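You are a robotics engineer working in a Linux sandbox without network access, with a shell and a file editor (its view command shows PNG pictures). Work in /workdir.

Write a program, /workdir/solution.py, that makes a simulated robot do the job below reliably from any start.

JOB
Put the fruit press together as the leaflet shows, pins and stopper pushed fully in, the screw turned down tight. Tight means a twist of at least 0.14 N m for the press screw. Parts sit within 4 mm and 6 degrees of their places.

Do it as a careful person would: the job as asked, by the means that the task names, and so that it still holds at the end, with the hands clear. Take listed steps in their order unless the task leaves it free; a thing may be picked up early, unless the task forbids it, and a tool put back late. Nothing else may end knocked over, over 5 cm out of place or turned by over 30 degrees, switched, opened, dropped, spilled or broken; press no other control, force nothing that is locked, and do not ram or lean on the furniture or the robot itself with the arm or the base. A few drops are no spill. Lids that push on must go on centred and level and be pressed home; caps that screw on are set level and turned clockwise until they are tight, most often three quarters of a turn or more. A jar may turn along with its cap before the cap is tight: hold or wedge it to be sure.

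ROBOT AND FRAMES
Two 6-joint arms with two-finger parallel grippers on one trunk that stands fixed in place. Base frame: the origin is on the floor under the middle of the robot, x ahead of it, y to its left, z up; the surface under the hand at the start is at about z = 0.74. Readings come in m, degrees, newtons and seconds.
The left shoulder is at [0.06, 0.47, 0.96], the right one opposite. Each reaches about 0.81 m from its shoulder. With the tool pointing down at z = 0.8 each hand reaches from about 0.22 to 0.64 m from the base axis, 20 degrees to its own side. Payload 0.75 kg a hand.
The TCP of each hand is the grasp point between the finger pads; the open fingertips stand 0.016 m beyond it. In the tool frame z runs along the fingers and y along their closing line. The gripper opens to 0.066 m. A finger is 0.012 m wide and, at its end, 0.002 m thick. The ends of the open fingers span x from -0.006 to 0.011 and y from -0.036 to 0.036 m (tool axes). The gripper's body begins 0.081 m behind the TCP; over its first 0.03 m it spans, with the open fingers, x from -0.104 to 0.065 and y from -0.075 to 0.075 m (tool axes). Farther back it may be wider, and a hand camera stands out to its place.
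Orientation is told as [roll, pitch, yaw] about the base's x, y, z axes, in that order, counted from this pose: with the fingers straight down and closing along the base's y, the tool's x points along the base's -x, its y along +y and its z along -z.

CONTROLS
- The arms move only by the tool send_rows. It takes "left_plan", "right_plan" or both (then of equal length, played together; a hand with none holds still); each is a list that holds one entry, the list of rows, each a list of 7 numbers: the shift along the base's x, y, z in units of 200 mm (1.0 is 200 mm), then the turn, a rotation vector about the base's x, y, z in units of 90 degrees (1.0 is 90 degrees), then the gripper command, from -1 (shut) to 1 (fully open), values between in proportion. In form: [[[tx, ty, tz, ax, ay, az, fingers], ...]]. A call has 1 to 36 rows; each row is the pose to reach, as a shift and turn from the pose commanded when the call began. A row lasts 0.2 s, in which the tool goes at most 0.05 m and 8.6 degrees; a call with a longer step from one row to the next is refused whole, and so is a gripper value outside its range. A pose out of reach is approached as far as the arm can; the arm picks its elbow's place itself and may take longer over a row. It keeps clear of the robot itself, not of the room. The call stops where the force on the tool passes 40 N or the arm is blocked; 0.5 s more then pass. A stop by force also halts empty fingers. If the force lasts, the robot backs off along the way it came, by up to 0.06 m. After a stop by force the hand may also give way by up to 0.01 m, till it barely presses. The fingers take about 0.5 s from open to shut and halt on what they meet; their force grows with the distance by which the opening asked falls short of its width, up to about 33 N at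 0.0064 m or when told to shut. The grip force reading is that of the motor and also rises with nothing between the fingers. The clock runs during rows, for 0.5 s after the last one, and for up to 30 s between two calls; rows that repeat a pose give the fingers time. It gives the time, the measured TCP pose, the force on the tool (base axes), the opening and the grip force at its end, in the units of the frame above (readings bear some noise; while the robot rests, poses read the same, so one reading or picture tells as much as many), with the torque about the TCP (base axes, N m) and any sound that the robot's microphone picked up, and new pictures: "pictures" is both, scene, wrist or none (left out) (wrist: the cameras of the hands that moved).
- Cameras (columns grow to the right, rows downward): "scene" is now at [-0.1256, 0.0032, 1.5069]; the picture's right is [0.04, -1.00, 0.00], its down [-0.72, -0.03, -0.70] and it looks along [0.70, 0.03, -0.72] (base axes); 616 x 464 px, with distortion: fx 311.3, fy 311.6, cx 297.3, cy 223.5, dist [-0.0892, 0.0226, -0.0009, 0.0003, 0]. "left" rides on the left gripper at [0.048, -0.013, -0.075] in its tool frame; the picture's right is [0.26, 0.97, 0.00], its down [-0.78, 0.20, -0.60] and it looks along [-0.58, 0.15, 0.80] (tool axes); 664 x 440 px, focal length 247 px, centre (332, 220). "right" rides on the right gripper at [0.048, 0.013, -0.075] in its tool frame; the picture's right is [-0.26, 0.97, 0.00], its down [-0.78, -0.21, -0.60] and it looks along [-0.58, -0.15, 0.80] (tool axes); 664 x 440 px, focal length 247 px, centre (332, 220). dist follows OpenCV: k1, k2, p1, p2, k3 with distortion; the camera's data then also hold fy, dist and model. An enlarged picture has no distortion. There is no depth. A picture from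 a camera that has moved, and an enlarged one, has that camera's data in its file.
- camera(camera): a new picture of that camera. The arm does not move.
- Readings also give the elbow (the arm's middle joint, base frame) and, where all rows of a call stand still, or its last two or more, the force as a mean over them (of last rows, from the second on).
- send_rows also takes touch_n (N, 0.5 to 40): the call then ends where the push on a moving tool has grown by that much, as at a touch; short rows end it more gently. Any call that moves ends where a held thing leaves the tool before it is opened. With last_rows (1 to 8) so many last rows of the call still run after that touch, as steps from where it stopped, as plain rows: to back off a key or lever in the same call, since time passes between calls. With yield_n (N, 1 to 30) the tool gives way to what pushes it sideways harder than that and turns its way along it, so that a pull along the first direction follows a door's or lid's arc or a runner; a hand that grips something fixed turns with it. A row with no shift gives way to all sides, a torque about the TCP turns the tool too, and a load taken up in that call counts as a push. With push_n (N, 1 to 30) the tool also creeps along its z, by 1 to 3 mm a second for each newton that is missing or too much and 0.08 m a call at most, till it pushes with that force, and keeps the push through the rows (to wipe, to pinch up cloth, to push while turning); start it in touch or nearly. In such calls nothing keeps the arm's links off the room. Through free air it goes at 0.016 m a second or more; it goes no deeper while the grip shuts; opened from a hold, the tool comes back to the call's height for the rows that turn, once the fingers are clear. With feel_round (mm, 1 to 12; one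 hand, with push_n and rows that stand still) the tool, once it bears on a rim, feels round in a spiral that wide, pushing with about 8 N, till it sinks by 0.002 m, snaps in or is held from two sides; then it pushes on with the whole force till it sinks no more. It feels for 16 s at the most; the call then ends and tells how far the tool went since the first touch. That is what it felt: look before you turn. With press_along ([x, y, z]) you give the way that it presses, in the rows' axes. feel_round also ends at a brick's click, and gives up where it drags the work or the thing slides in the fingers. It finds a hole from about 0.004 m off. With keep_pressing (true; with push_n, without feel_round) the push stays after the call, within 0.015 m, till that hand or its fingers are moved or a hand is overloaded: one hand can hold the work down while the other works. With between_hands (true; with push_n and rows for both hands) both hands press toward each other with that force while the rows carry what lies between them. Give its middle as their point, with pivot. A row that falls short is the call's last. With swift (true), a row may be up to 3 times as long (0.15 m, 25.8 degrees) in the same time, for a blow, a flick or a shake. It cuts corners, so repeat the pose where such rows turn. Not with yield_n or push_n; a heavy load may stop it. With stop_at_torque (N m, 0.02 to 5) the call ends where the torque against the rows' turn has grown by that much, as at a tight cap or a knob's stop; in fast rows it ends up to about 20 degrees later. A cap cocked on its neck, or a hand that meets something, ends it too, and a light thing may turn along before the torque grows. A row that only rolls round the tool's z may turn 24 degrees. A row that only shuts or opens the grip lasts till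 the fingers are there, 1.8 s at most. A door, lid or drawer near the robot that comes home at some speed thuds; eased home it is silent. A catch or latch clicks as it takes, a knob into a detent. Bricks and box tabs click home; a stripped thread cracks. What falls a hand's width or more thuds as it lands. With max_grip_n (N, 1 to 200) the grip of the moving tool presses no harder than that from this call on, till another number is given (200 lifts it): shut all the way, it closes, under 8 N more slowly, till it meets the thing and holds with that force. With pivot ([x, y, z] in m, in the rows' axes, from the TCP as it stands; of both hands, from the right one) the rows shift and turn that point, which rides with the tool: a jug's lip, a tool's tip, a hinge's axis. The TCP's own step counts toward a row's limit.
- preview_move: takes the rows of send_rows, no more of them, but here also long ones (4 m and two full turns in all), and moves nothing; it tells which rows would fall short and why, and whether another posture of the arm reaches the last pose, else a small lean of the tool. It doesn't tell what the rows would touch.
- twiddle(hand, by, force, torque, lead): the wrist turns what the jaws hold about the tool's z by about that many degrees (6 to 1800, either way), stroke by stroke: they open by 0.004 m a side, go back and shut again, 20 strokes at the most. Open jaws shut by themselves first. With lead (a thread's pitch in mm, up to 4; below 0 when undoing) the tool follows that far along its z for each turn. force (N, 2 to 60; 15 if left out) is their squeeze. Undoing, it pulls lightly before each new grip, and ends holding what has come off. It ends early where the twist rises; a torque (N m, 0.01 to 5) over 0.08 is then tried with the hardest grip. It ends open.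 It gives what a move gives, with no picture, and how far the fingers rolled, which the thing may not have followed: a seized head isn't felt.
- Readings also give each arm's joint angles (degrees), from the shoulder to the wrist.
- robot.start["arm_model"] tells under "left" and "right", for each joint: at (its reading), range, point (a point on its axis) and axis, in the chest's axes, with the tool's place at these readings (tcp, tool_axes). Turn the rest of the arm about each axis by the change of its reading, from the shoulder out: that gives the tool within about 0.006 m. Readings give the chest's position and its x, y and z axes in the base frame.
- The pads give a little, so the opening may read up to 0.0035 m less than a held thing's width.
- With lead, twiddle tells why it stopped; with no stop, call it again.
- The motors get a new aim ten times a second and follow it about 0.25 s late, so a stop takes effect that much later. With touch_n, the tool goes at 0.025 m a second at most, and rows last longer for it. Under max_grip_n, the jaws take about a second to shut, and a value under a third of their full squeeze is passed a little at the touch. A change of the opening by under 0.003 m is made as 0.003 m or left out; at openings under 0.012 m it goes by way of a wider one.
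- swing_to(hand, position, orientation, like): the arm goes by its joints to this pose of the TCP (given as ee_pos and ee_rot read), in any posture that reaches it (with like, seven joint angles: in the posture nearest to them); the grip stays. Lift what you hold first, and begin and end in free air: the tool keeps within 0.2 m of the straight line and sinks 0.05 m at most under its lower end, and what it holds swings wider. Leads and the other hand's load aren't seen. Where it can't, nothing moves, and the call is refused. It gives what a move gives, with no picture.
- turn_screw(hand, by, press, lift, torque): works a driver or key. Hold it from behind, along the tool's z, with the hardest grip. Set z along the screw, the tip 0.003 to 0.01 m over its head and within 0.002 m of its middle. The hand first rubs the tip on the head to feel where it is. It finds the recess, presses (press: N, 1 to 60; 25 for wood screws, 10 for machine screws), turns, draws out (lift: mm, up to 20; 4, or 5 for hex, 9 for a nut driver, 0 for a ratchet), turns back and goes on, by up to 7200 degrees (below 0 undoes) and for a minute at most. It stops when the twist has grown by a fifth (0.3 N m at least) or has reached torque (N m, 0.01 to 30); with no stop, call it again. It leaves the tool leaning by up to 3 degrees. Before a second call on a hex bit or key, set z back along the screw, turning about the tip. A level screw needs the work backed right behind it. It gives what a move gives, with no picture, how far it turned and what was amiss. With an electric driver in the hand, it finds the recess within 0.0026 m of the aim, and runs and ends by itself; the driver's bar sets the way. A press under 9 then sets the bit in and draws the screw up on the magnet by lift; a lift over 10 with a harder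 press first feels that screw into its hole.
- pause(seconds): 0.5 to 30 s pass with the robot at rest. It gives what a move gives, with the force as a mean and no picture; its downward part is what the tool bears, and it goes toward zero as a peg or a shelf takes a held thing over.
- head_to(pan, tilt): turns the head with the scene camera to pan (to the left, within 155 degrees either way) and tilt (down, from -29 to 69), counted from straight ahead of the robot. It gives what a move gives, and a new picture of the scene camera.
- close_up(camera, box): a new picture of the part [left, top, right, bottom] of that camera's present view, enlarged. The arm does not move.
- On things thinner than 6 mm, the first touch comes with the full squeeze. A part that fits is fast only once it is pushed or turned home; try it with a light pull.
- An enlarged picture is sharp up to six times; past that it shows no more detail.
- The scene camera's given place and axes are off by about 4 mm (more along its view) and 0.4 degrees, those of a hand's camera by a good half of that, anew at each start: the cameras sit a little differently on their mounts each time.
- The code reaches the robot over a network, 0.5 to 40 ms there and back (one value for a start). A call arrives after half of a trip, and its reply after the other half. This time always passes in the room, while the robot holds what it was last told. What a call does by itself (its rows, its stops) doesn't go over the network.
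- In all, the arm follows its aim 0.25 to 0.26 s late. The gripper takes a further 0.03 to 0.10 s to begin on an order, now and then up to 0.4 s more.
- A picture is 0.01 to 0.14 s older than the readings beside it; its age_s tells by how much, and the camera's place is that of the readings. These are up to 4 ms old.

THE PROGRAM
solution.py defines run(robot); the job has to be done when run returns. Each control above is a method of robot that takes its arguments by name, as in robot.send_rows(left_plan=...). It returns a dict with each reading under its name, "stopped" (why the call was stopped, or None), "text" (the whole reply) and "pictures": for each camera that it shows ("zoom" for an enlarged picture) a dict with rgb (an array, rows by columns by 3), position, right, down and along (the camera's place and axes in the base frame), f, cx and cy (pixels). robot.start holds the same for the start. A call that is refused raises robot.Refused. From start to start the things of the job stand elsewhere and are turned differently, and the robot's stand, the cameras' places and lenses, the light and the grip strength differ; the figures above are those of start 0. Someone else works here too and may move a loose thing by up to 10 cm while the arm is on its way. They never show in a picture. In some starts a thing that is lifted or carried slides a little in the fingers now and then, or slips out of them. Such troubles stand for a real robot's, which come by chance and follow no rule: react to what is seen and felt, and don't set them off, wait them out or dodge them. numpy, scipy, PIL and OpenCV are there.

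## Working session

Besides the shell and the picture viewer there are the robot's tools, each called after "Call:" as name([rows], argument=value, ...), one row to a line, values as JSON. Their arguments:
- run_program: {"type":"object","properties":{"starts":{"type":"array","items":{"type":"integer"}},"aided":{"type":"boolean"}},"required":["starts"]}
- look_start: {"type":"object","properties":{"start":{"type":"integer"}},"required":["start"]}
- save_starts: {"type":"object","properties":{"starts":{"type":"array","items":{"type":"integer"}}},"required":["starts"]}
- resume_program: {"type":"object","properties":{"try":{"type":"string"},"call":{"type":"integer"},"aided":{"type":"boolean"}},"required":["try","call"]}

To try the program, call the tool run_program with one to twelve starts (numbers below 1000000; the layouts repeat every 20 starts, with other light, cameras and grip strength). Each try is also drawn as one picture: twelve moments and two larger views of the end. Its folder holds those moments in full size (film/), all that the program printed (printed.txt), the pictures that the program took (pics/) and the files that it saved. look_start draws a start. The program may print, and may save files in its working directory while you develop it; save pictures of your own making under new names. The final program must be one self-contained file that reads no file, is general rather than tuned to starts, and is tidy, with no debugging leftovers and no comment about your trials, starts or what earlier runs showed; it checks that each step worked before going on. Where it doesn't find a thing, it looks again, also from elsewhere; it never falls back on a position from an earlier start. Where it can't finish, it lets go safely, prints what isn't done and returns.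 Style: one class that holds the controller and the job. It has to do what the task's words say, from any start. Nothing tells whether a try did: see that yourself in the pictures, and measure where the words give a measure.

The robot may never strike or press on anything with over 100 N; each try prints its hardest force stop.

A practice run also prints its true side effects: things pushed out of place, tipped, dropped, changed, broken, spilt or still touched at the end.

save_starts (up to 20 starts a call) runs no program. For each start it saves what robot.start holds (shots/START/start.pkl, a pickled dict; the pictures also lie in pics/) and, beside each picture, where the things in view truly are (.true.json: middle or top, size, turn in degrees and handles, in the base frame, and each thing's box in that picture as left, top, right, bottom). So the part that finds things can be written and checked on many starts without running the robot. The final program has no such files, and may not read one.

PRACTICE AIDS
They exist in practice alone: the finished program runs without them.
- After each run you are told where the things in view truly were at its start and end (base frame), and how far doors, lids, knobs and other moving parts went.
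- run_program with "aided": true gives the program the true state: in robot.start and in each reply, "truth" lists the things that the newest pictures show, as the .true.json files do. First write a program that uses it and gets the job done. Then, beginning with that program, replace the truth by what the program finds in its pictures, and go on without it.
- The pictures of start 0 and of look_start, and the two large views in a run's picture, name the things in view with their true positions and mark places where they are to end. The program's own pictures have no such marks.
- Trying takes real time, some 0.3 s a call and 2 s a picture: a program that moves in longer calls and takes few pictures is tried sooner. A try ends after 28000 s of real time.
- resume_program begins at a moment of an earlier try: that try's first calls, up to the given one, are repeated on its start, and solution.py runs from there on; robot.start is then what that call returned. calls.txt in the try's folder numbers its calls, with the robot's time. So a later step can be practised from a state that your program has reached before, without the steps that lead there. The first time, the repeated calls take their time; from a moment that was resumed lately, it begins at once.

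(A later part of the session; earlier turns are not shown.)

View /workdir/tmp/m.png

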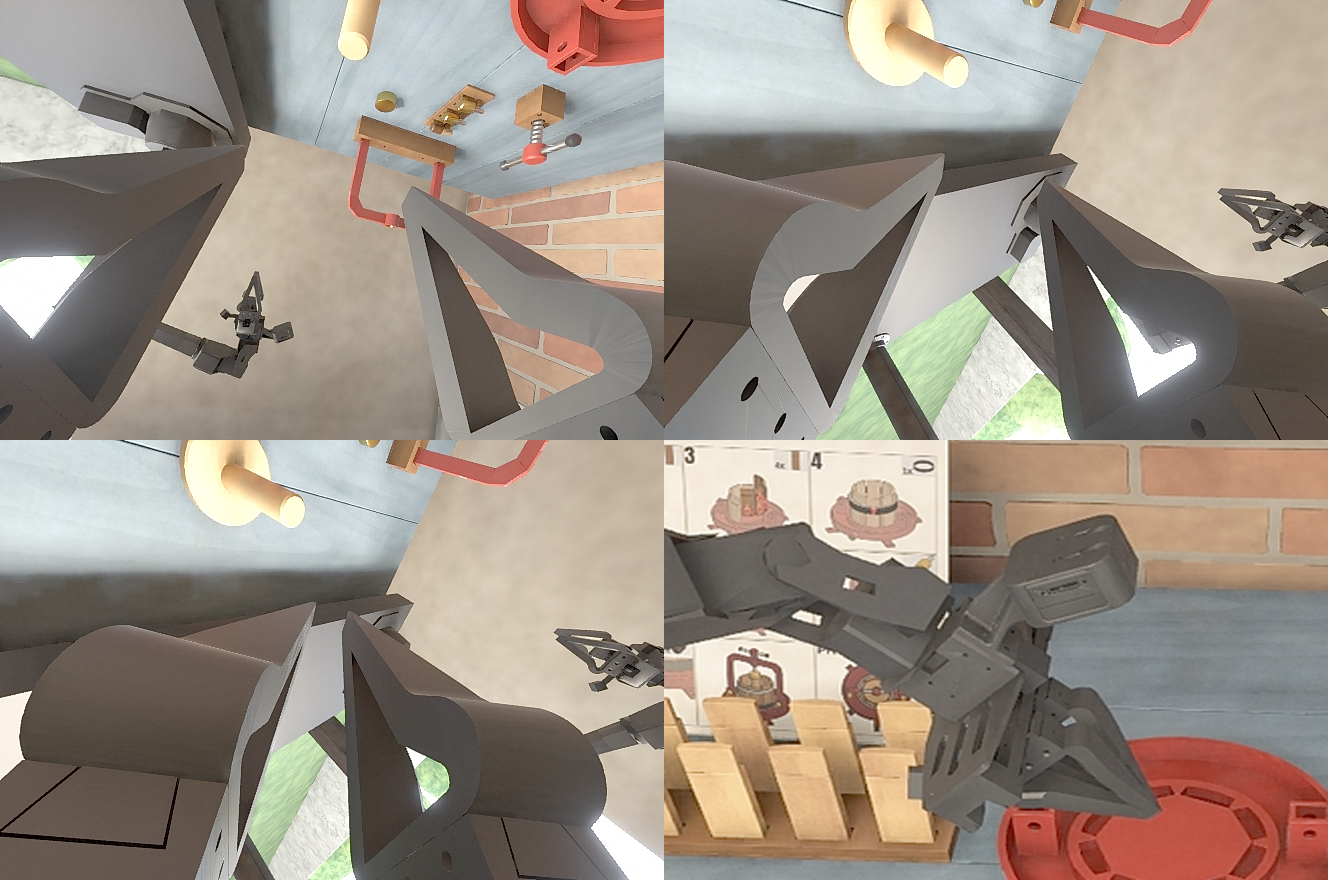

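```bash
cd /workdir; ls; cat ex_core.py
```

```text
an1.py
an2.py
an3.py
an4.py
ex1.py
ex2.py
ex3.py
ex4.py
ex_core.py
f1.py
g2.py
g3.py
g4.py
g_base.py
geo.py
kin.py
mont.py
pics
runs
shots
solution.py
start0
tmp
util.py
import numpy as np, pickle, time
from scipy.spatial.transform import Rotation as Rot
np.set_printoptions(precision=4,suppress=True,linewidth=200)
R0=np.diag([-1.,1,-1])
RT=np.array([[0,0,1.],[0,1,0],[-1,0,0]])
SH={'left':np.array([.06,.47,.96]),'right':np.array([.06,-.47,.96])}
SG={'left':-1,'right':1}
def rot(ax,d): return Rot.from_euler(ax,d,degrees=True).as_matrix()
def tool(az,tilt,roll=0): return rot('z',az)@rot('y',-tilt)@R0@rot('z',roll)
def ik(h,p,R,flip=False):
    s=SG[h]; w=p-0.1997*R[:,2]-SH[h]; az=np.degrees(np.arctan2(w[1],w[0])); r=np.hypot(w[0],w[1]); d=np.hypot(r,w[2])
    L1,L2=np.hypot(.06,.3),.3
    if d>L1+L2-1e-4: return None
    bend=np.degrees(np.arccos((d*d-L1*L1-L2*L2)/(2*L1*L2)))
    up=np.degrees(np.arctan2(w[2],r)+np.arccos((d*d+L1*L1-L2*L2)/(2*L1*d)))
    q1=78.69-up; q3=bend+11.31
    W=(rot('z',az)@rot('y',q1+q3-90)).T@R@RT.T
    a,b,c=Rot.from_matrix(W).as_euler('XYX',degrees=True)
    if flip: a,b,c=a-180*np.sign(a),-b,c-180*np.sign(c)
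    return np.array([s*az,q1,0,q3,s*a,b,s*c])
class C:
    def __init__(s,robot):
        s.r=robot; s.last=robot.start; s.log=[]; s.cmd={h:s.pose(h) for h in SH}; s.g={h:1. for h in SH}; s.n=0
    def pose(s,h): return np.array(s.last[h+'_ee_pos']), rot('xyz',s.last[h+'_ee_rot'])@R0
    def keep(s,r,tag=''):
        if 'left_ee_pos' in r: s.last=r
        s.log.append((tag,{k:v for k,v in r.items() if k!='pictures'},dict(s.cmd))); return r
    def err(s,h):
        p,R=s.pose(h); return 1000*(p-s.cmd[h][0]), np.degrees(Rot.from_matrix(R@s.cmd[h][1].T).as_rotvec())
    def show(s,h,tag=''):
        e=s.err(h); l=s.last; print(tag,h,'t',l['time_s'],'p',l[h+'_ee_pos'],'e',e[0].round(1),e[1].round(1),'F',l[h+'_ft_force'],'T',l[h+'_ft_torque'],'w',l[h+'_gripper_width'],l[h+'_finger_force'],'q',l[h+'_joint angles'],l['stopped'])
    def move(s,h,p=None,R=None,g=None,v=.03,w=7,hold=0,**kw):
        p0,Ra=s.cmd[h]; p=p0 if p is None else np.array(p,float); R=Ra if R is None else R
        if g is not None: s.g[h]=g
        rv=np.degrees(Rot.from_matrix(R@Ra.T).as_rotvec()); d=p-p0
        n=int(max(1,np.ceil(np.linalg.norm(d)/v),np.ceil(np.linalg.norm(rv)/w)))
        assert n+hold<=36,n
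        rows=[[*(d*t/.2),*(rv*t/90),s.g[h]] for t in [(i+1)/n for i in range(n)]+[1]*hold]
        r=s.r.send_rows(**{h+'_plan':[[[float(x) for x in q] for q in rows]]},**kw); s.cmd[h]=(p,R); s.keep(r,'move')
        if r['stopped']: print('STOP',r['stopped']); s.cmd[h]=s.pose(h)
        return r
    def swing(s,h,p,R,flip=False):
        p=np.array(p,float); q=ik(h,p,R,flip)
        r=s.r.swing_to(hand=h,position=p.tolist(),orientation=Rot.from_matrix(R@R0).as_euler('xyz',degrees=True).tolist(),like=q.tolist()); s.cmd[h]=(p,R); return s.keep(r,'swing')
    def pic(s,c,tag=''): return s.keep(s.r.camera(camera=c),'pic '+tag)['pictures'][c]
    def zoom(s,c,box,tag=''): return s.keep(s.r.close_up(camera=c,box=[float(b) for b in box]),'zoom '+tag)['pictures']['zoom']
    def save(s): pickle.dump(s.log,open('log.pkl','wb'))
def fk(h,q):
    s=SG[h]; A=rot('z',s*q[0]); B=A@rot('y',q[1]); Cc=A@rot('y',q[1]+q[3]-90)
    R=Cc@rot('x',s*q[4])@rot('y',q[5])@rot('x',s*q[6])@RT
    return SH[h]+B@[.0595,0,.3]+Cc@[.3,0,0]+.1997*R[:,2],R
def jmove(c,h,qs,**kw):
    p0,Ra=c.cmd[h]; rows=[]
    for q in qs:
        p,R=fk(h,q); rows.append([*((p-p0)/.2),*(np.degrees(Rot.from_matrix(R@Ra.T).as_rotvec())/90),c.g[h]])
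    r=c.r.send_rows(**{h+'_plan':[[[float(x) for x in q] for q in rows]]},**kw); c.cmd[h]=(p,R); c.keep(r,'jmove')
    if r['stopped']: print('STOP',r['stopped']); c.cmd[h]=c.pose(h)
    return r
def play(h,q):
    s=SG[h]; A=rot('z',s*q[0]); B=A@rot('y',q[1]); Cc=A@rot('y',q[1]+q[3]-90); D=Cc@rot('x',s*q[4]); E=D@rot('y',q[5]); R=E@rot('x',s*q[6])@RT
    g=np.array([0,0,-1.]); u,f,z,x=[np.cross(v,g) for v in(B@[.0595,0,.3],Cc@[.3,0,0],R[:,2]*.1,R[:,0]*.1)]
    sag=np.array([0,A[:,1]@(3.57*u+2.41*f+1.9*z-.6*x),0,A[:,1]@(1.1*f+1.2*z-.4*x),s*Cc[:,0]@(4.3*z-1.2*x),D[:,1]@(1.9*z-1.3*x),s*E[:,0]@(-1.3*x)])
    return sag,np.array([.16,.53+.5*abs(sag[1]),0,.43,.18,.24,.16])
def goto(c,h,p,R=None,v=.02,hold=1):
    p0,Ra=c.pose(h); R=Ra if R is None else R; p=np.array(p,float); rv=Rot.from_matrix(R@Ra.T).as_rotvec()
    n=int(max(1,np.linalg.norm(p-p0)/v+1,np.degrees(np.linalg.norm(rv))/5+1))
    Q=[ik(h,p0+(p-p0)*t,Rot.from_rotvec(rv*t).as_matrix()@Ra) for t in np.linspace(0,1,n+1)]
    rows=[]
    for i,q in enumerate(Q):
        d=Q[max(i,1)]-Q[max(i,1)-1]; sag,fr=play(h,q); rows.append(q-sag+fr*np.clip(d/.05,-1,1))
    rows+=[rows[-1]]*hold
    for i in range(0,len(rows),34): jmove(c,h,rows[i:i+34],swift=True)
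```

```bash
cd /workdir; cat geo.py; cat g3.py; cat util.py; cat mont.py
```

```text
"""offline geometry fitting"""
import numpy as np, cv2, glob
from scipy.spatial.transform import Rotation as Rot
from scipy.optimize import least_squares
from scipy.ndimage import map_coordinates
from util import *
np.set_printoptions(precision=4,suppress=True,linewidth=200)
def T(p=(0,0,0),rz=0,ry=0,rx=0):
    M=np.eye(4); M[:3,:3]=Rot.from_euler('xyz',[rx,ry,rz],degrees=True).as_matrix(); M[:3,3]=p; return M
def circ(r,n=48,a0=0,a1=360):
    a=np.radians(np.linspace(a0,a1,n,endpoint=(a1-a0)<360)); return np.c_[r*np.cos(a),r*np.sin(a)]
def rect(x0,x1,y0,y1): return np.array([[x0,y0],[x1,y0],[x1,y1],[x0,y1]],float)
class M:
    def __init__(s): s.P=[];s.D=[];s.sol=[];s.cyl=[];s.name=[]
    def line(s,a,b,n=6,F=np.eye(4),name=''):
        a=F[:3,:3]@np.array(a,float)+F[:3,3]; b=F[:3,:3]@np.array(b,float)+F[:3,3]
        for t in (np.arange(n)+.5)/n: s.P.append(a+(b-a)*(.06+.88*t)); s.D.append((b-a)/np.linalg.norm(b-a)); s.name.append(name)
    def loop(s,poly,z,n=6,F=np.eye(4),closed=True,name=''):
        for i in range(len(poly)-(0 if closed else 1)): s.line([*poly[i],z],[*poly[(i+1)%len(poly)],z],n,F,name)
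    def ring(s,r,z,n=48,F=np.eye(4),name='',a0=0,a1=360):
        for x,y in circ(1,n,a0,a1): s.P.append(F[:3,:3]@[r*x,r*y,z]+F[:3,3]); s.D.append(F[:3,:3]@[-y,x,0]); s.name.append(name)
    def solid(s,poly,z0,z1,F=np.eye(4)):
        e=np.roll(poly,-1,0)-poly; n=np.c_[e[:,1],-e[:,0]]; n/=np.linalg.norm(n,axis=1)[:,None]
        N=np.r_[np.c_[n,0*n[:,0]],[[0,0,1],[0,0,-1]]]; d=np.r_[(n*poly).sum(1),z1,-z0]
        N=N@F[:3,:3].T; s.sol.append((N,d+N@F[:3,3]))
    def box(s,poly,z0,z1,n=6,F=np.eye(4),name='',bottom=True):
        s.solid(poly,z0,z1,F); s.loop(poly,z1,n,F,name=name)
        if bottom: s.loop(poly,z0,n,F,name=name)
        for p in poly: s.line([*p,z0],[*p,z1],n,F,name)
    def cylinder(s,r,z0,z1,F=np.eye(4),n=6,solid=True,name=''):
        if solid: s.solid(circ(r,24),z0,z1,F)
        s.cyl.append((r,z0,z1,F,n,name))
    def pts(s,eye):
        if not hasattr(s,'A'): s.A=np.array(s.P).reshape(-1,3),np.array(s.D).reshape(-1,3)
        P=[s.A[0]];D=[s.A[1]]
        for r,z0,z1,F,n,name in s.cyl:
            e=F[:3,:3].T@(eye-F[:3,3]); a=np.arctan2(e[1],e[0]); b=np.arccos(min(1,r/np.hypot(e[0],e[1])))
            for sg in(1,-1):
                t=z0+(z1-z0)*(.06+.88*(np.arange(n)+.5)/n)
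                P.append(F[:3,0]*r*np.cos(a+sg*b)+F[:3,1]*r*np.sin(a+sg*b)+F[:3,3]+t[:,None]*F[:3,2]); D.append(np.broadcast_to(F[:3,2],(n,3)))
        return np.concatenate(P),np.concatenate(D),None
    def visible(s,P,eye,eps=.0004):
        v=np.ones(len(P),bool); d=eye-P
        for N,c in s.sol:
            num=c-eps-P@N.T; den=d@N.T
            with np.errstate(all='ignore'):
                t=num/den
            t0=np.where(den<0,t,-np.inf).max(1); t1=np.where(den>0,t,np.inf).min(1)
            v&=~((t1>np.maximum(t0,0))&(t0<1))
        return v
def campose(c,x):
    R=camR(c); p=np.array(c['position'])
    return R@Rot.from_rotvec(x[3:]).as_matrix(), p+x[:3]
def pr(c,x,P):
    R,p=campose(c,x); q=(P-p)@R; z=np.maximum(q[:,2],1e-3); return np.c_[c['cx']+c['f']*q[:,0]/z,c['cy']+c['f']*q[:,1]/z]
def search(img,uv,n,rad):
    s=np.arange(-rad-1,rad+1.01,.5); t=np.c_[-n[:,1],n[:,0]]
    pro=0
    for k in(-1.5,0,1.5):
        X=(uv[:,None]+s[None,:,None]*n[:,None]+k*t[:,None]).astype(np.float32)
        pro=pro+cv2.remap(img,X[...,0],X[...,1],cv2.INTER_LINEAR,borderMode=cv2.BORDER_REPLICATE)/3
    g=np.linalg.norm(pro[:,2:]-pro[:,:-2],axis=2); s=s[1:-1]
    pk=(g[:,1:-1]>=g[:,:-2])&(g[:,1:-1]>g[:,2:])&(g[:,1:-1]>2.5)
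    sc=np.where(pk,np.sqrt(g[:,1:-1])*np.exp(-.5*(s[1:-1]/(rad*.6))**2),0); j=sc.argmax(1)+1; i=np.arange(len(uv))
    a,b,c=g[i,j-1],g[i,j],g[i,j+1]
    off=s[j]+.25*(a-c)/np.minimum(a-2*b+c,-1e-6)
    return off,sc.max(1)>0,b
def fingermask(c):
    im=cv2.GaussianBlur(c['rgb'],(0,0),1).astype(int); m=((im.max(2)-im.min(2)<22)&(im.max(2)<110)).astype(np.uint8)
    m=cv2.morphologyEx(m,cv2.MORPH_OPEN,np.ones((13,13))); return cv2.dilate(m,np.ones((9,9)))
def fit(build,par,free,views,X,rads=(8,5,3,2,2),campri=(.02,.1),fixcam=(),parpri=.02,verbose=True):
    """views: list of (picture, camera key)"""
    keys=[k for k in dict.fromkeys(k for _,k in views) if k not in fixcam]
    for _,k in views: X.setdefault(k,np.zeros(6))
    for rad in rads:
        m=build(par); obs=[]
        for c,k in views:
            if 'img' not in c: c['img']=cv2.GaussianBlur(c['rgb'].astype(np.float32),(0,0),.7); c['mask']=fingermask(c)
            eye=campose(c,X[k])[1]; P,D,nm=m.pts(eye); uv=pr(c,X[k],P); t=pr(c,X[k],P+1e-4*D)-uv; t/=np.linalg.norm(t,axis=1)[:,None]+1e-12; n=np.c_[t[:,1],-t[:,0]]
            h,w=c['rgb'].shape[:2]; ok=(uv[:,0]>3)&(uv[:,0]<w-4)&(uv[:,1]>3)&(uv[:,1]<h-4)&m.visible(P,eye)
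            ii=np.clip(uv.astype(int),0,[w-1,h-1]); ok&=c['mask'][ii[:,1],ii[:,0]]==0
            off,f,g=search(c['img'],np.clip(uv,-10,1000),n,rad); ok&=f
            obs.append((ok,(uv+off[:,None]*n)[ok],n[ok],np.minimum(g[ok]/15,1)**.5))
        nf=len(free); n=nf+6*len(keys)
        def rs(mm,x,PP=None):
            return [((pr(c,x[k],mm.pts(campose(c,X[k])[1])[0][ok] if PP is None else PP[i])-tg)*nn).sum(1)*w for i,((c,k),(ok,tg,nn,w)) in enumerate(zip(views,obs))]
        PP=[m.pts(campose(c,X[k])[1])[0][o[0]] for (c,k),o in zip(views,obs)]
        r0=rs(m,X,PP); r=np.concatenate(r0); J=np.zeros((len(r),n)); ix=np.cumsum([0]+[len(a) for a in r0])
        for i,f in enumerate(free):
            q=dict(par); q[f]+=1e-6; J[:,i]=(np.concatenate(rs(build(q),X))-r)/1e-6
        for a in range(6):
            d=(np.concatenate(rs(m,{k:x+1e-6*np.eye(6)[a] for k,x in X.items()},PP))-r)/1e-6
            for i,(c,k) in enumerate(views):
                if k in keys: J[ix[i]:ix[i+1],nf+6*keys.index(k)+a]=d[ix[i]:ix[i+1]]
        W=np.r_[np.full(nf,1/parpri),np.tile(.3/np.repeat(campri,3),len(keys))]**2
        v0=np.concatenate([np.zeros(nf)]+[X[k] for k in keys]); dv=np.zeros(n)
        for it in range(8):
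            sc=max(.4,rad/2/(1+it*.5)); w=1/(1+((r+J@dv)/sc)**2)
            dv=-np.linalg.solve(J.T@(J*w[:,None])+np.diag(W),J.T@(w*r)+W*v0)
        for i,f in enumerate(free): par[f]+=dv[i]
        for i,k in enumerate(keys): X[k]=X[k]+dv[nf+6*i:nf+6*i+6]
        rr=np.split(r+J@dv,ix[1:-1])
    if verbose:
        for k in dict.fromkeys(k for _,k in views): print(k,[round(float(np.median(abs(r))),2) for (c,kk),r in zip(views,rr) if kk==k],(1000*X[k][:3]).round(1),np.degrees(X[k][3:]).round(1))
        print(' '.join(f'{f}={par[f]*1000:.2f}' for f in free))
def draw(build,par,views,X,out='tmp/m.png',cols=2,sc=1):
    m=build(par); ims=[]
    for c,k in views:
        x=X.get(k,np.zeros(6)); eye=campose(c,x)[1]; P,D,nm=m.pts(eye); uv=pr(c,x,P)[m.visible(P,eye)]
        im=cv2.resize(c['rgb'],None,fx=sc,fy=sc,interpolation=cv2.INTER_CUBIC)
        for u in uv:
            if abs(u).max()<3000: cv2.circle(im,tuple((((u+.5)*sc-.5)*16).astype(int)),14,(0,255,0),-1,cv2.LINE_AA,4)
        ims.append(im)
    w=max(i.shape[1] for i in ims);h=max(i.shape[0] for i in ims); o=np.zeros((h*((len(ims)+cols-1)//cols),w*cols,3),np.uint8)
    for j,i in enumerate(ims): o[(j//cols)*h:(j//cols)*h+i.shape[0],(j%cols)*w:(j%cols)*w+i.shape[1]]=i
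    Image.fromarray(o).save(out)
def L(run,n): return load(sorted(glob.glob(f'/workdir/runs/{run:03d}*/pics/{n:03d}_*.png'))[0])
def coarse(build,par,c,X,k,span=30):
    """search image shift and spin"""
    m=build(par); x=X.get(k,np.zeros(6)).copy(); im=cv2.GaussianBlur(c['rgb'].astype(np.float32),(0,0),1.2)
    gx=cv2.Sobel(im,-1,1,0)/8; gy=cv2.Sobel(im,-1,0,1)/8; mk=fingermask(c)==0
    G=[cv2.GaussianBlur(np.minimum(np.linalg.norm(gx*np.cos(a)+gy*np.sin(a),axis=2),8)*mk,(0,0),1.5) for a in np.arange(8)*np.pi/8]
    G=np.array(G); G-=G.mean(0)*.8; h,w=mk.shape; G=np.pad(G,((0,0),(span,span),(span,span))); best=(-1e9,)
    for sp in np.radians(np.arange(-5,5.1,1)):
      for dz in(-.008,0,.008):
        y=x.copy(); y[5]+=sp; y[:3]+=dz*np.array(c['along']); eye=campose(c,y)[1]; P,D,_=m.pts(eye); uv=pr(c,y,P); t=pr(c,y,P+1e-4*D)-uv
        ok=m.visible(P,eye)&(uv[:,0]>0)&(uv[:,0]<w-1)&(uv[:,1]>0)&(uv[:,1]<h-1); b=np.round((np.arctan2(t[:,1],t[:,0])+np.pi/2)/(np.pi/8)).astype(int)%8
        S=sum(G[bb,v:v+2*span+1,u:u+2*span+1] for (u,v),bb in zip(uv[ok].round().astype(int),b[ok]))
        j=np.unravel_index(S.argmax(),S.shape)
        if S[j]>best[0]: y[4]-=(j[1]-span)/c['f']*.9; y[3]+=(j[0]-span)/c['f']*.9; best=(S[j],y)
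    X[k]=best[1]
from g_base import *
def dsec(a,w,R):
    ang=np.degrees(np.arcsin(w/R)); return np.r_[[[a,w],[a,-w]],circ(R,7,-ang,ang)[:-1]][[1,2,3,4,5,6,7,0]][[0,1,2,3,4,5,6,7]]
def stave(p,m,F):
    for w,R,z0,z1 in((p['sw'],p['sR'],0,p['sz']),(p['sw2'],p['sR2'],p['sz'],p['sh'])):
        a=.054; ang=np.degrees(np.arcsin(w/R)); arc=circ(R,7,-ang,ang); poly=np.r_[[[a,-w]],arc,[[a,w]]]; m.solid(poly,z0,z1,F)
        for q in poly[[0,1,-2,-1]]: m.line([*q,max(z0,.018)],[*q,z1],6 if z0==0 else 3,F)
        m.loop(poly[[-2,-1,0,1]],z1,3,F,closed=False); m.loop(arc,z1,1,F,closed=False)
def pin(p,m,F,k):
    m.cylinder(p[k+'r'],.002,p[k+'l'],F,4); m.cylinder(p[k+'s'],p[k+'l'],.046,F,4); m.ring(p[k+'r'],p[k+'l'],16,F); m.ring(p[k+'r']-p['pc'],0,12,F); m.ring(p[k+'r'],p['pc'],12,F)
def world(p):
    m=base(p)
    F=T([p['kx'],p['ky'],.74]); m.box(rect(-p['khx'],p['khx'],-p['khy'],p['khy']),0,p['kz'],10,F,bottom=False)
    for x in(.6,.66):
        for y in(.441,.377,.313,.249): stave(p,m,T([x-.061+p['sdx'],y,.744]))
    F=T([.36,-.065,.74]); m.cylinder(p['pR'],0,p['pz'],F,2); m.ring(p['pR'],p['pz'],40,F); m.cylinder(p['pr'],p['pz'],.132,F,8); m.ring(p['pr'],.135-p['pch'],12,F); m.ring(p['pr']-p['pch'],.135,12,F)
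    F=T([.468,-.287,.74]); m.cylinder(p['cR'],0,.02,F,3); m.ring(p['cR'],.02,24,F); m.ring(p['cR'],0,24,F)
    for k,c,h in(('w',[.382,.277,.74],.026),('n',[.384,.468,.74],.016)):
        F=T(c); m.ring(p[k+'Ro'],h,48,F); m.ring(p[k+'Ri'],h,48,F)
    F=T([.565,-.385,.74]); m.box(rect(-p['thx'],p['thx'],-p['thy'],p['thy']),0,p['tz'],8,F,bottom=False)
    G=F@T([0,0,.004],rx=90); t=p['yt']
    for s in(1,-1):
        leg=rect(s*p['ys']-p['yw'],s*p['ys']+p['yw'],p['tz'],p['yz1']); m.solid(leg,-t,t,G)
        for u in(-t,t):
            for x in(-1,1): m.line([s*p['ys']+x*p['yw'],p['tz']+.005,u],[s*p['ys']+x*p['yw'],p['yz1']-.008,u],8,G)
            for z in(p['yb0'],p['yb1']): m.line([s*.02,z,u],[s*.07,z,u],6,G)
            m.line([s*(p['ys']+p['yw']),p['yco'],u],[s*p['yxo'],p['yb1'],u],4,G); m.line([s*(p['ys']-p['yw']),p['yci'],u],[s*p['yxi'],p['yb0'],u],4,G)
    m.solid(rect(-.08,.08,p['yb0'],p['yb1']),-t,t,G)
    G=F@T([0,0,.004]); m.cylinder(p['yR'],p['yn0'],p['yn1'],G,4); m.ring(p['yR'],p['yn1'],24,G); m.ring(p['yR'],p['yn0'],24,G); m.ring(p['yr'],p['yn1'],16,G)
    F=T([p['cx'],p['cy'],.74]); m.box(rect(-p['chx'],p['chx'],-p['chy'],p['chy']),0,p['cz'],8,F,bottom=False)
    for y,k in((-.213,'P'),(-.255,'P'),(-.297,'S')): pin(p,m,T([.577+p['pdx'],y,.761],ry=90),k)
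    F=T([p['bx'],p['by'],.74]); m.box(rect(-p['bh'],p['bh'],-p['bh'],p['bh']),0,p['bz'],6,F,bottom=False)
    m.cylinder(p['hR'],p['h0'],p['h1']-p['hc'],F,4); m.ring(p['hR'],p['h0'],20,F); m.ring(p['hR'],p['h1']-p['hc'],20,F); m.ring(p['hR']-p['hc'],p['h1'],20,F); m.cylinder(p['tr'],p['bz'],p['h0'],F,10)
    for s in(1,-1):
        G=F@T([0,0,p['hb']],rx=90*s); m.cylinder(p['br'],p['hR'],p['bl'],G,8); m.ring(p['br'],p['bl'],8,G); m.cylinder(p['kr'],p['kl']-.001,p['kl']+.001,G,1)
    return m
if __name__=='__main__':
    par,X=pickle.load(open('tmp/base1.pkl','rb'))
    par.update(x=.585,y=.05,fz=.006,fr=.15)
    for k in('zr','zp','zs','zh','zo'): par[k]+=.008
    for k in X: X[k][:3]+=[-.01,0,.008]
    par.update(kx=.63,ky=.345,khx=.047,khy=.13,kz=.018,sdx=0,sw=.0195,sR=.068,sz=.087,sw2=.019,sR2=.0635,sh=.115,pR=.052,pz=.014,pr=.016,pch=.002,cR=.02,wRo=.0725,wRi=.0695,nRo=.068,nRi=.065,
      thx=.125,thy=.02,tz=.036,yt=.007,yw=.01,yz1=.19,yb0=.198,yb1=.22,yco=.195,yxo=.083,yci=.185,yxi=.075,yR=.018,yn0=.194,yn1=.224,yr=.01,cx=.592,cy=-.255,chx=.025,chy=.064,cz=.004,
      Pr=.009,Pl=.024,Ps=.0038,Sr=.009,Sl=.024,Ss=.007,pc=.002,pdx=0,bx=.69,by=-.165,bh=.022,bz=.05,hR=.015,h0=.092,h1=.12,hc=.003,tr=.007,hb=.105,br=.0055,bl=.05,kr=.009,kl=.057)
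    views=[(L(3,n),'s') for n in(3,4,5,6,8,11)]+[(L(6,n),'s') for n in(44,45,46,47,48,49)]
    views+=[(L(3,n),f'a{n}') for n in(13,16,18,21,23,26,29,32,34,37,39)]
    for n in(36,40,45,49,61,65,70): views+=[(L(4,n),f'b{n}'),(L(4,n+1),f'b{n}')]
    for n in(4,7,10,14,20,23,28,35,38): views+=[(L(6,n),f'c{n}'),(L(6,n+1),f'c{n}')]
    for c,k in views:
        if c['rgb'].shape[1]==664 and c['f']<250 and (k not in X or k in('a34','a39')):
            left=k[0]=='b' or (k[0]=='a' and int(k[1:])<28)
            X[k]=np.r_[.002,.004,-.002,np.radians([.3,1.3,-1.9])] if left else np.r_[0,0,0,np.radians([0,0,3])]
            coarse(world,par,c,X,k)
    fit(world,par,[],views,X,rads=(8,6,4),campri=(.004,.1))
    pickle.dump((par,X,[({a:b for a,b in c.items() if a not in('img','mask')},k) for c,k in views]),open('tmp/w0.pkl','wb'))
    draw(world,par,[views[i] for i in(1,2,8,9,11,6)],X,cols=3,sc=.85)
import json, numpy as np, cv2
from PIL import Image
def load(p):
    p=p.replace('.png','').replace('.json','')
    d=json.load(open(p+'.json')); d['rgb']=np.array(Image.open(p+'.png').convert('RGB')); return d
def camR(c): 
    R=np.array([c['right'],c['down'],c['along']]).T
    u,_,v=np.linalg.svd(R); return u@v
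def ray(c,u,v):
    x=np.array([[[u,v]]],float)
    K=np.array([[c['f'],0,c['cx']],[0,c.get('fy',c['f']),c['cy']],[0,0,1]])
    n=cv2.undistortPoints(x,K,np.array(c.get('dist',[0]*5),float))[0,0]
    return camR(c)@np.array([n[0],n[1],1])
def onz(c,u,v,z):
    r=ray(c,u,v); p=np.array(c['position']); return p+r*(z-p[2])/r[2]
def proj(c,P):
    P=np.atleast_2d(P); q=(P-np.array(c['position']))@camR(c)
    K=np.array([[c['f'],0,c['cx']],[0,c.get('fy',c['f']),c['cy']],[0,0,1]])
    return cv2.projectPoints(q,np.zeros(3),np.zeros(3),K,np.array(c.get('dist',[0]*5),float))[0][:,0]
import sys,glob
from PIL import Image, ImageDraw
def mont(files,out,cols=2,scale=1.0):
    ims=[Image.open(f).convert('RGB') for f in files]
    ims=[i.resize((int(i.width*scale),int(i.height*scale)),Image.LANCZOS) for i in ims]
    w=max(i.width for i in ims); h=max(i.height for i in ims)
    o=Image.new('RGB',(cols*w,h*((len(ims)+cols-1)//cols)))
    for k,(i,f) in enumerate(zip(ims,files)):
        ImageDraw.Draw(i).text((3,3),f.split('/')[-1][:-4],fill=(255,255,0)); o.paste(i,((k%cols)*w,(k//cols)*h))
    o.save(out)
if __name__=='__main__':
    run=glob.glob(f'runs/{sys.argv[1]}*')[0]; cols=int(sys.argv[2]); sc=float(sys.argv[3])
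    fs=[sorted(glob.glob(f'{run}/pics/{int(n):03d}_*.png'))[0] for n in sys.argv[4:]]
    mont(fs,'tmp/m.png',cols,sc)
```

View /workdir/start0/pics/000_scene.png

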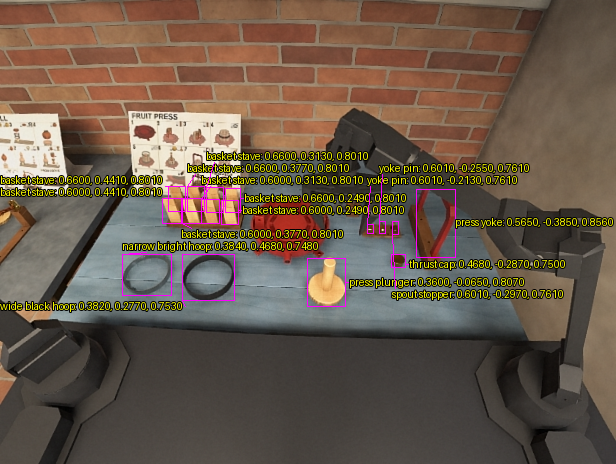

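```bash
cd /workdir; cat g_base.py; ls runs; ls runs/003*/pics | grep png | tr '\n' ' '; ls runs/004*/pics | grep png| tr '\n' ' '; ls runs/006*/pics | grep png| tr '\n' ' '; python mont.py 003 3 0.8 3 4 5 6 8 11; cat shots/0/pics/*scene.true.json | head -c 1500
```

```text
from geo import *
import pickle
def base(p,m=None):
    m=m or M(); F=T([p['x'],p['y'],.74],np.degrees(p['yaw']))
    m.ring(p['Ro'],p['zr'],64,F); m.ring(p['Ri'],p['zr'],64,F); m.ring(p['Rp'],p['zp'],48,F)
    m.solid(circ(p['Rp'],32),0,p['zp'],F)
    for k in range(32):
        a=np.radians([k*11.25,k*11.25+11.25]); c,s=np.cos(a),np.sin(a)
        m.solid(np.array([[p['Ri']*c[0],p['Ri']*s[0]],[p['Ro']*c[0],p['Ro']*s[0]],[p['Ro']*c[1],p['Ro']*s[1]],[p['Ri']*c[1],p['Ri']*s[1]]]),0.005,p['zr'],F)
    for k in range(8):
        G=F@T(rz=22.5+45*k); a,w,R=p['a'],p['w'],p['Rs']; xo=np.sqrt(R*R-w*w); ang=np.degrees(np.arcsin(w/R))*.85
        m.line([a,-w,p['zp']],[a,w,p['zp']],8,G); m.ring(R,p['zp'],8,G,a0=-ang,a1=ang)
        for s in(1,-1): m.line([a+.002,s*w,p['zp']],[xo,s*w,p['zp']],3,G)
    for s in(1,-1):
        G=F@T([0,s*p['ys'],0]); o=rect(-p['hx'],p['hx'],-p['hy'],p['hy'])
        m.solid(o,0,p['zs'],G); m.loop(o,p['zs'],6,G); m.loop(rect(-p['ix'],p['ix'],-p['iy'],p['iy']),p['zs'],5,G)
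        for q in o: m.line([*q,.03],[*q,p['zs']],6,G)
        m.ring(p['rh'],p['hx'],12,G@T([0,0,p['zh']],ry=-90))
    G=F@T([0,0,p['zo']],ry=-90); m.cylinder(p['ro'],p['Ro']+.003,p['xo'],G); m.ring(p['ro'],p['xo'],16,G); m.ring(p['ri'],p['xo'],16,G)
    for k in range(4):
        G=F@T(rz=45+90*k); o=np.array([[p['Ro']+.003,-p['fw']],[p['fr'],-p['fw']],[p['fr'],p['fw']],[p['Ro']+.003,p['fw']]]); m.loop(o,p['fz'],4,G,closed=False)
    return m
if __name__=='__main__':
    par=dict(x=.595,y=.05,yaw=0,Ro=.128,Ri=.123,zr=.04,Rp=.077,zp=.028,a=.053,w=.021,Rs=.069,ys=.1,hx=.014,hy=.015,ix=.01,iy=.011,zs=.072,rh=.005,zh=.052,zo=.02,ro=.011,ri=.008,xo=.155,fw=.011,fr=.155,fz=.006)
    views=[(L(3,3),'s')]+[(L(3,n),f'a{n}') for n in(13,16,18,21,26,34,39)]+[(L(4,n),f'b{n}') for n in(61,65,70)]
    X={}
    for c,k in views: coarse(base,par,c,X,k)
    fit(base,par,[],views,X,rads=(8,6))
    draw(base,par,[views[i] for i in(0,1,2,3,8,9)],X)
    pickle.dump((par,X),open('tmp/base0.pkl','wb'))
002_start0
003_start0
004_start0
005_start1
005_start2
005_start3
006_start0
000_left.png 000_right.png 000_scene.png 002_scene.png 003_zoom.png 004_zoom.png 005_zoom.png 006_zoom.png 007_zoom.png 008_zoom.png 009_zoom.png 010_zoom.png 011_zoom.png 013_left.png 016_left.png 018_left.png 021_left.png 023_left.png 026_left.png 029_right.png 032_right.png 034_right.png 037_right.png 039_right.png 000_left.png 000_right.png 000_scene.png 006_scene.png 007_zoom.png 008_left.png 012_scene.png 013_zoom.png 014_left.png 017_zoom.png 019_left.png 022_left.png 024_left.png 026_left.png 029_left.png 030_zoom.png 036_left.png 037_zoom.png 040_left.png 041_zoom.png 045_left.png 046_zoom.png 049_left.png 050_zoom.png 054_left.png 055_zoom.png 061_left.png 062_zoom.png 065_left.png 066_zoom.png 070_left.png 071_zoom.png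 077_right.png 078_zoom.png 081_right.png 082_zoom.png 086_right.png 087_zoom.png 090_right.png 091_zoom.png 095_right.png 096_zoom.png 102_right.png 103_zoom.png 106_right.png 107_zoom.png 111_scene.png 112_zoom.png 113_zoom.png 114_zoom.png 115_zoom.png 116_zoom.png 117_zoom.png 000_left.png 000_right.png 000_scene.png 004_right.png 005_zoom.png 007_right.png 008_zoom.png 010_right.png 011_zoom.png 014_right.png 015_zoom.png 020_right.png 021_zoom.png 023_right.png 024_zoom.png 028_right.png 029_zoom.png 035_right.png 036_zoom.png 038_right.png 039_zoom.png 043_scene.png 044_zoom.png 045_zoom.png 046_zoom.png 047_zoom.png 048_zoom.png 049_zoom.png {"time_s": 0.0, "things": [{"name": "basket stave", "centre": [0.6, 0.441, 0.801], "size": [0.039, 0.014, 0.115], "yaw": -90.0, "tilt": 0, "foot_top_z": [0.744, 0.859], "box": [162, 198, 182, 223]}, {"name": "basket stave", "centre": [0.6, 0.377, 0.801], "size": [0.039, 0.014, 0.115], "yaw": -90.0, "tilt": 0, "foot_top_z": [0.744, 0.859], "box": [181, 198, 201, 223]}, {"name": "basket stave", "centre": [0.6, 0.313, 0.801], "size": [0.039, 0.014, 0.115], "yaw": -90.0, "tilt": 0, "foot_top_z": [0.744, 0.859], "box": [201, 199, 219, 223]}, {"name": "basket stave", "centre": [0.6, 0.249, 0.801], "size": [0.039, 0.014, 0.115], "yaw": -90.0, "tilt": 0, "foot_top_z": [0.744, 0.859], "box": [221, 200, 238, 224]}, {"name": "basket stave", "centre": [0.66, 0.441, 0.801], "size": [0.039, 0.014, 0.115], "yaw": -90.0, "tilt": 0, "foot_top_z": [0.744, 0.859], "box": [168, 186, 185, 211]}, {"name": "basket stave", "centre": [0.66, 0.377, 0.801], "size": [0.039, 0.014, 0.115], "yaw": -90.0, "tilt": 0, "foot_top_z": [0.744, 0.859], "box": [187, 186, 204, 211]}, {"name": "basket stave", "centre": [0.66, 0.313, 0.801], "size": [0.039, 0.014, 0.115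], "yaw": -90.0, "tilt": 0, "foot_top_z": [0.744, 0.859], "box": [206, 187, 223, 212]}, {"name": "basket stave", "centre": [0.66, 0.249, 0.801], "size": [0.039, 0.014, 0.115], "yaw": -90.0, "tilt": 0, "foot_top_z": [0.744, 0.859], "box": [225, 188, 240, 212]}, {"name": "wide black hoop", "centre": [0.382, 0.277, 0.753], "size": [0.145, 0.145, 0.026], "
```

View /workdir/tmp/m.png

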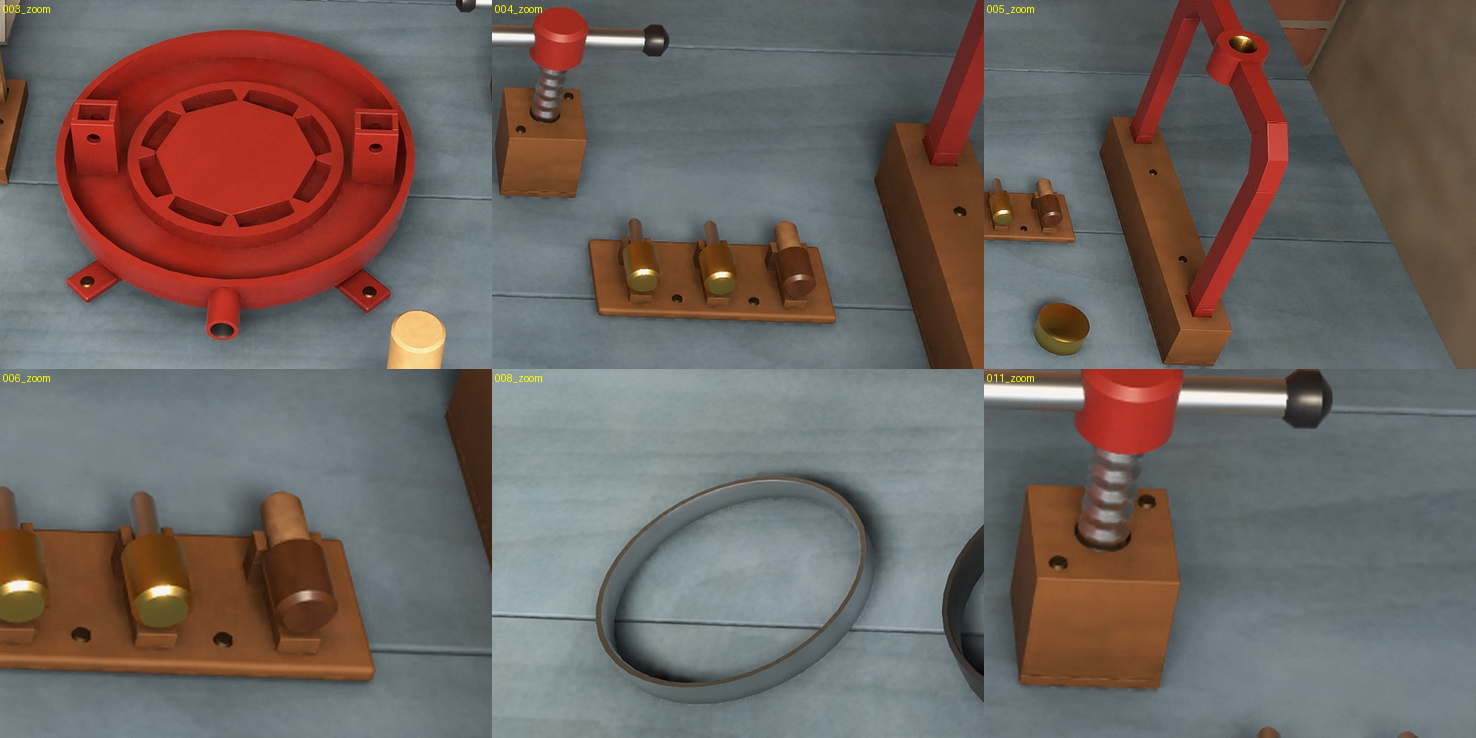

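```bash
cd /workdir; python mont.py 004 3 0.75 8 14 29 36 45 61 65 77 90; cp tmp/m.png tmp/m1.png; python mont.py 003 2 1.0 7 9 10; cp tmp/m.png tmp/m2.png
```

```text
(no output)
```

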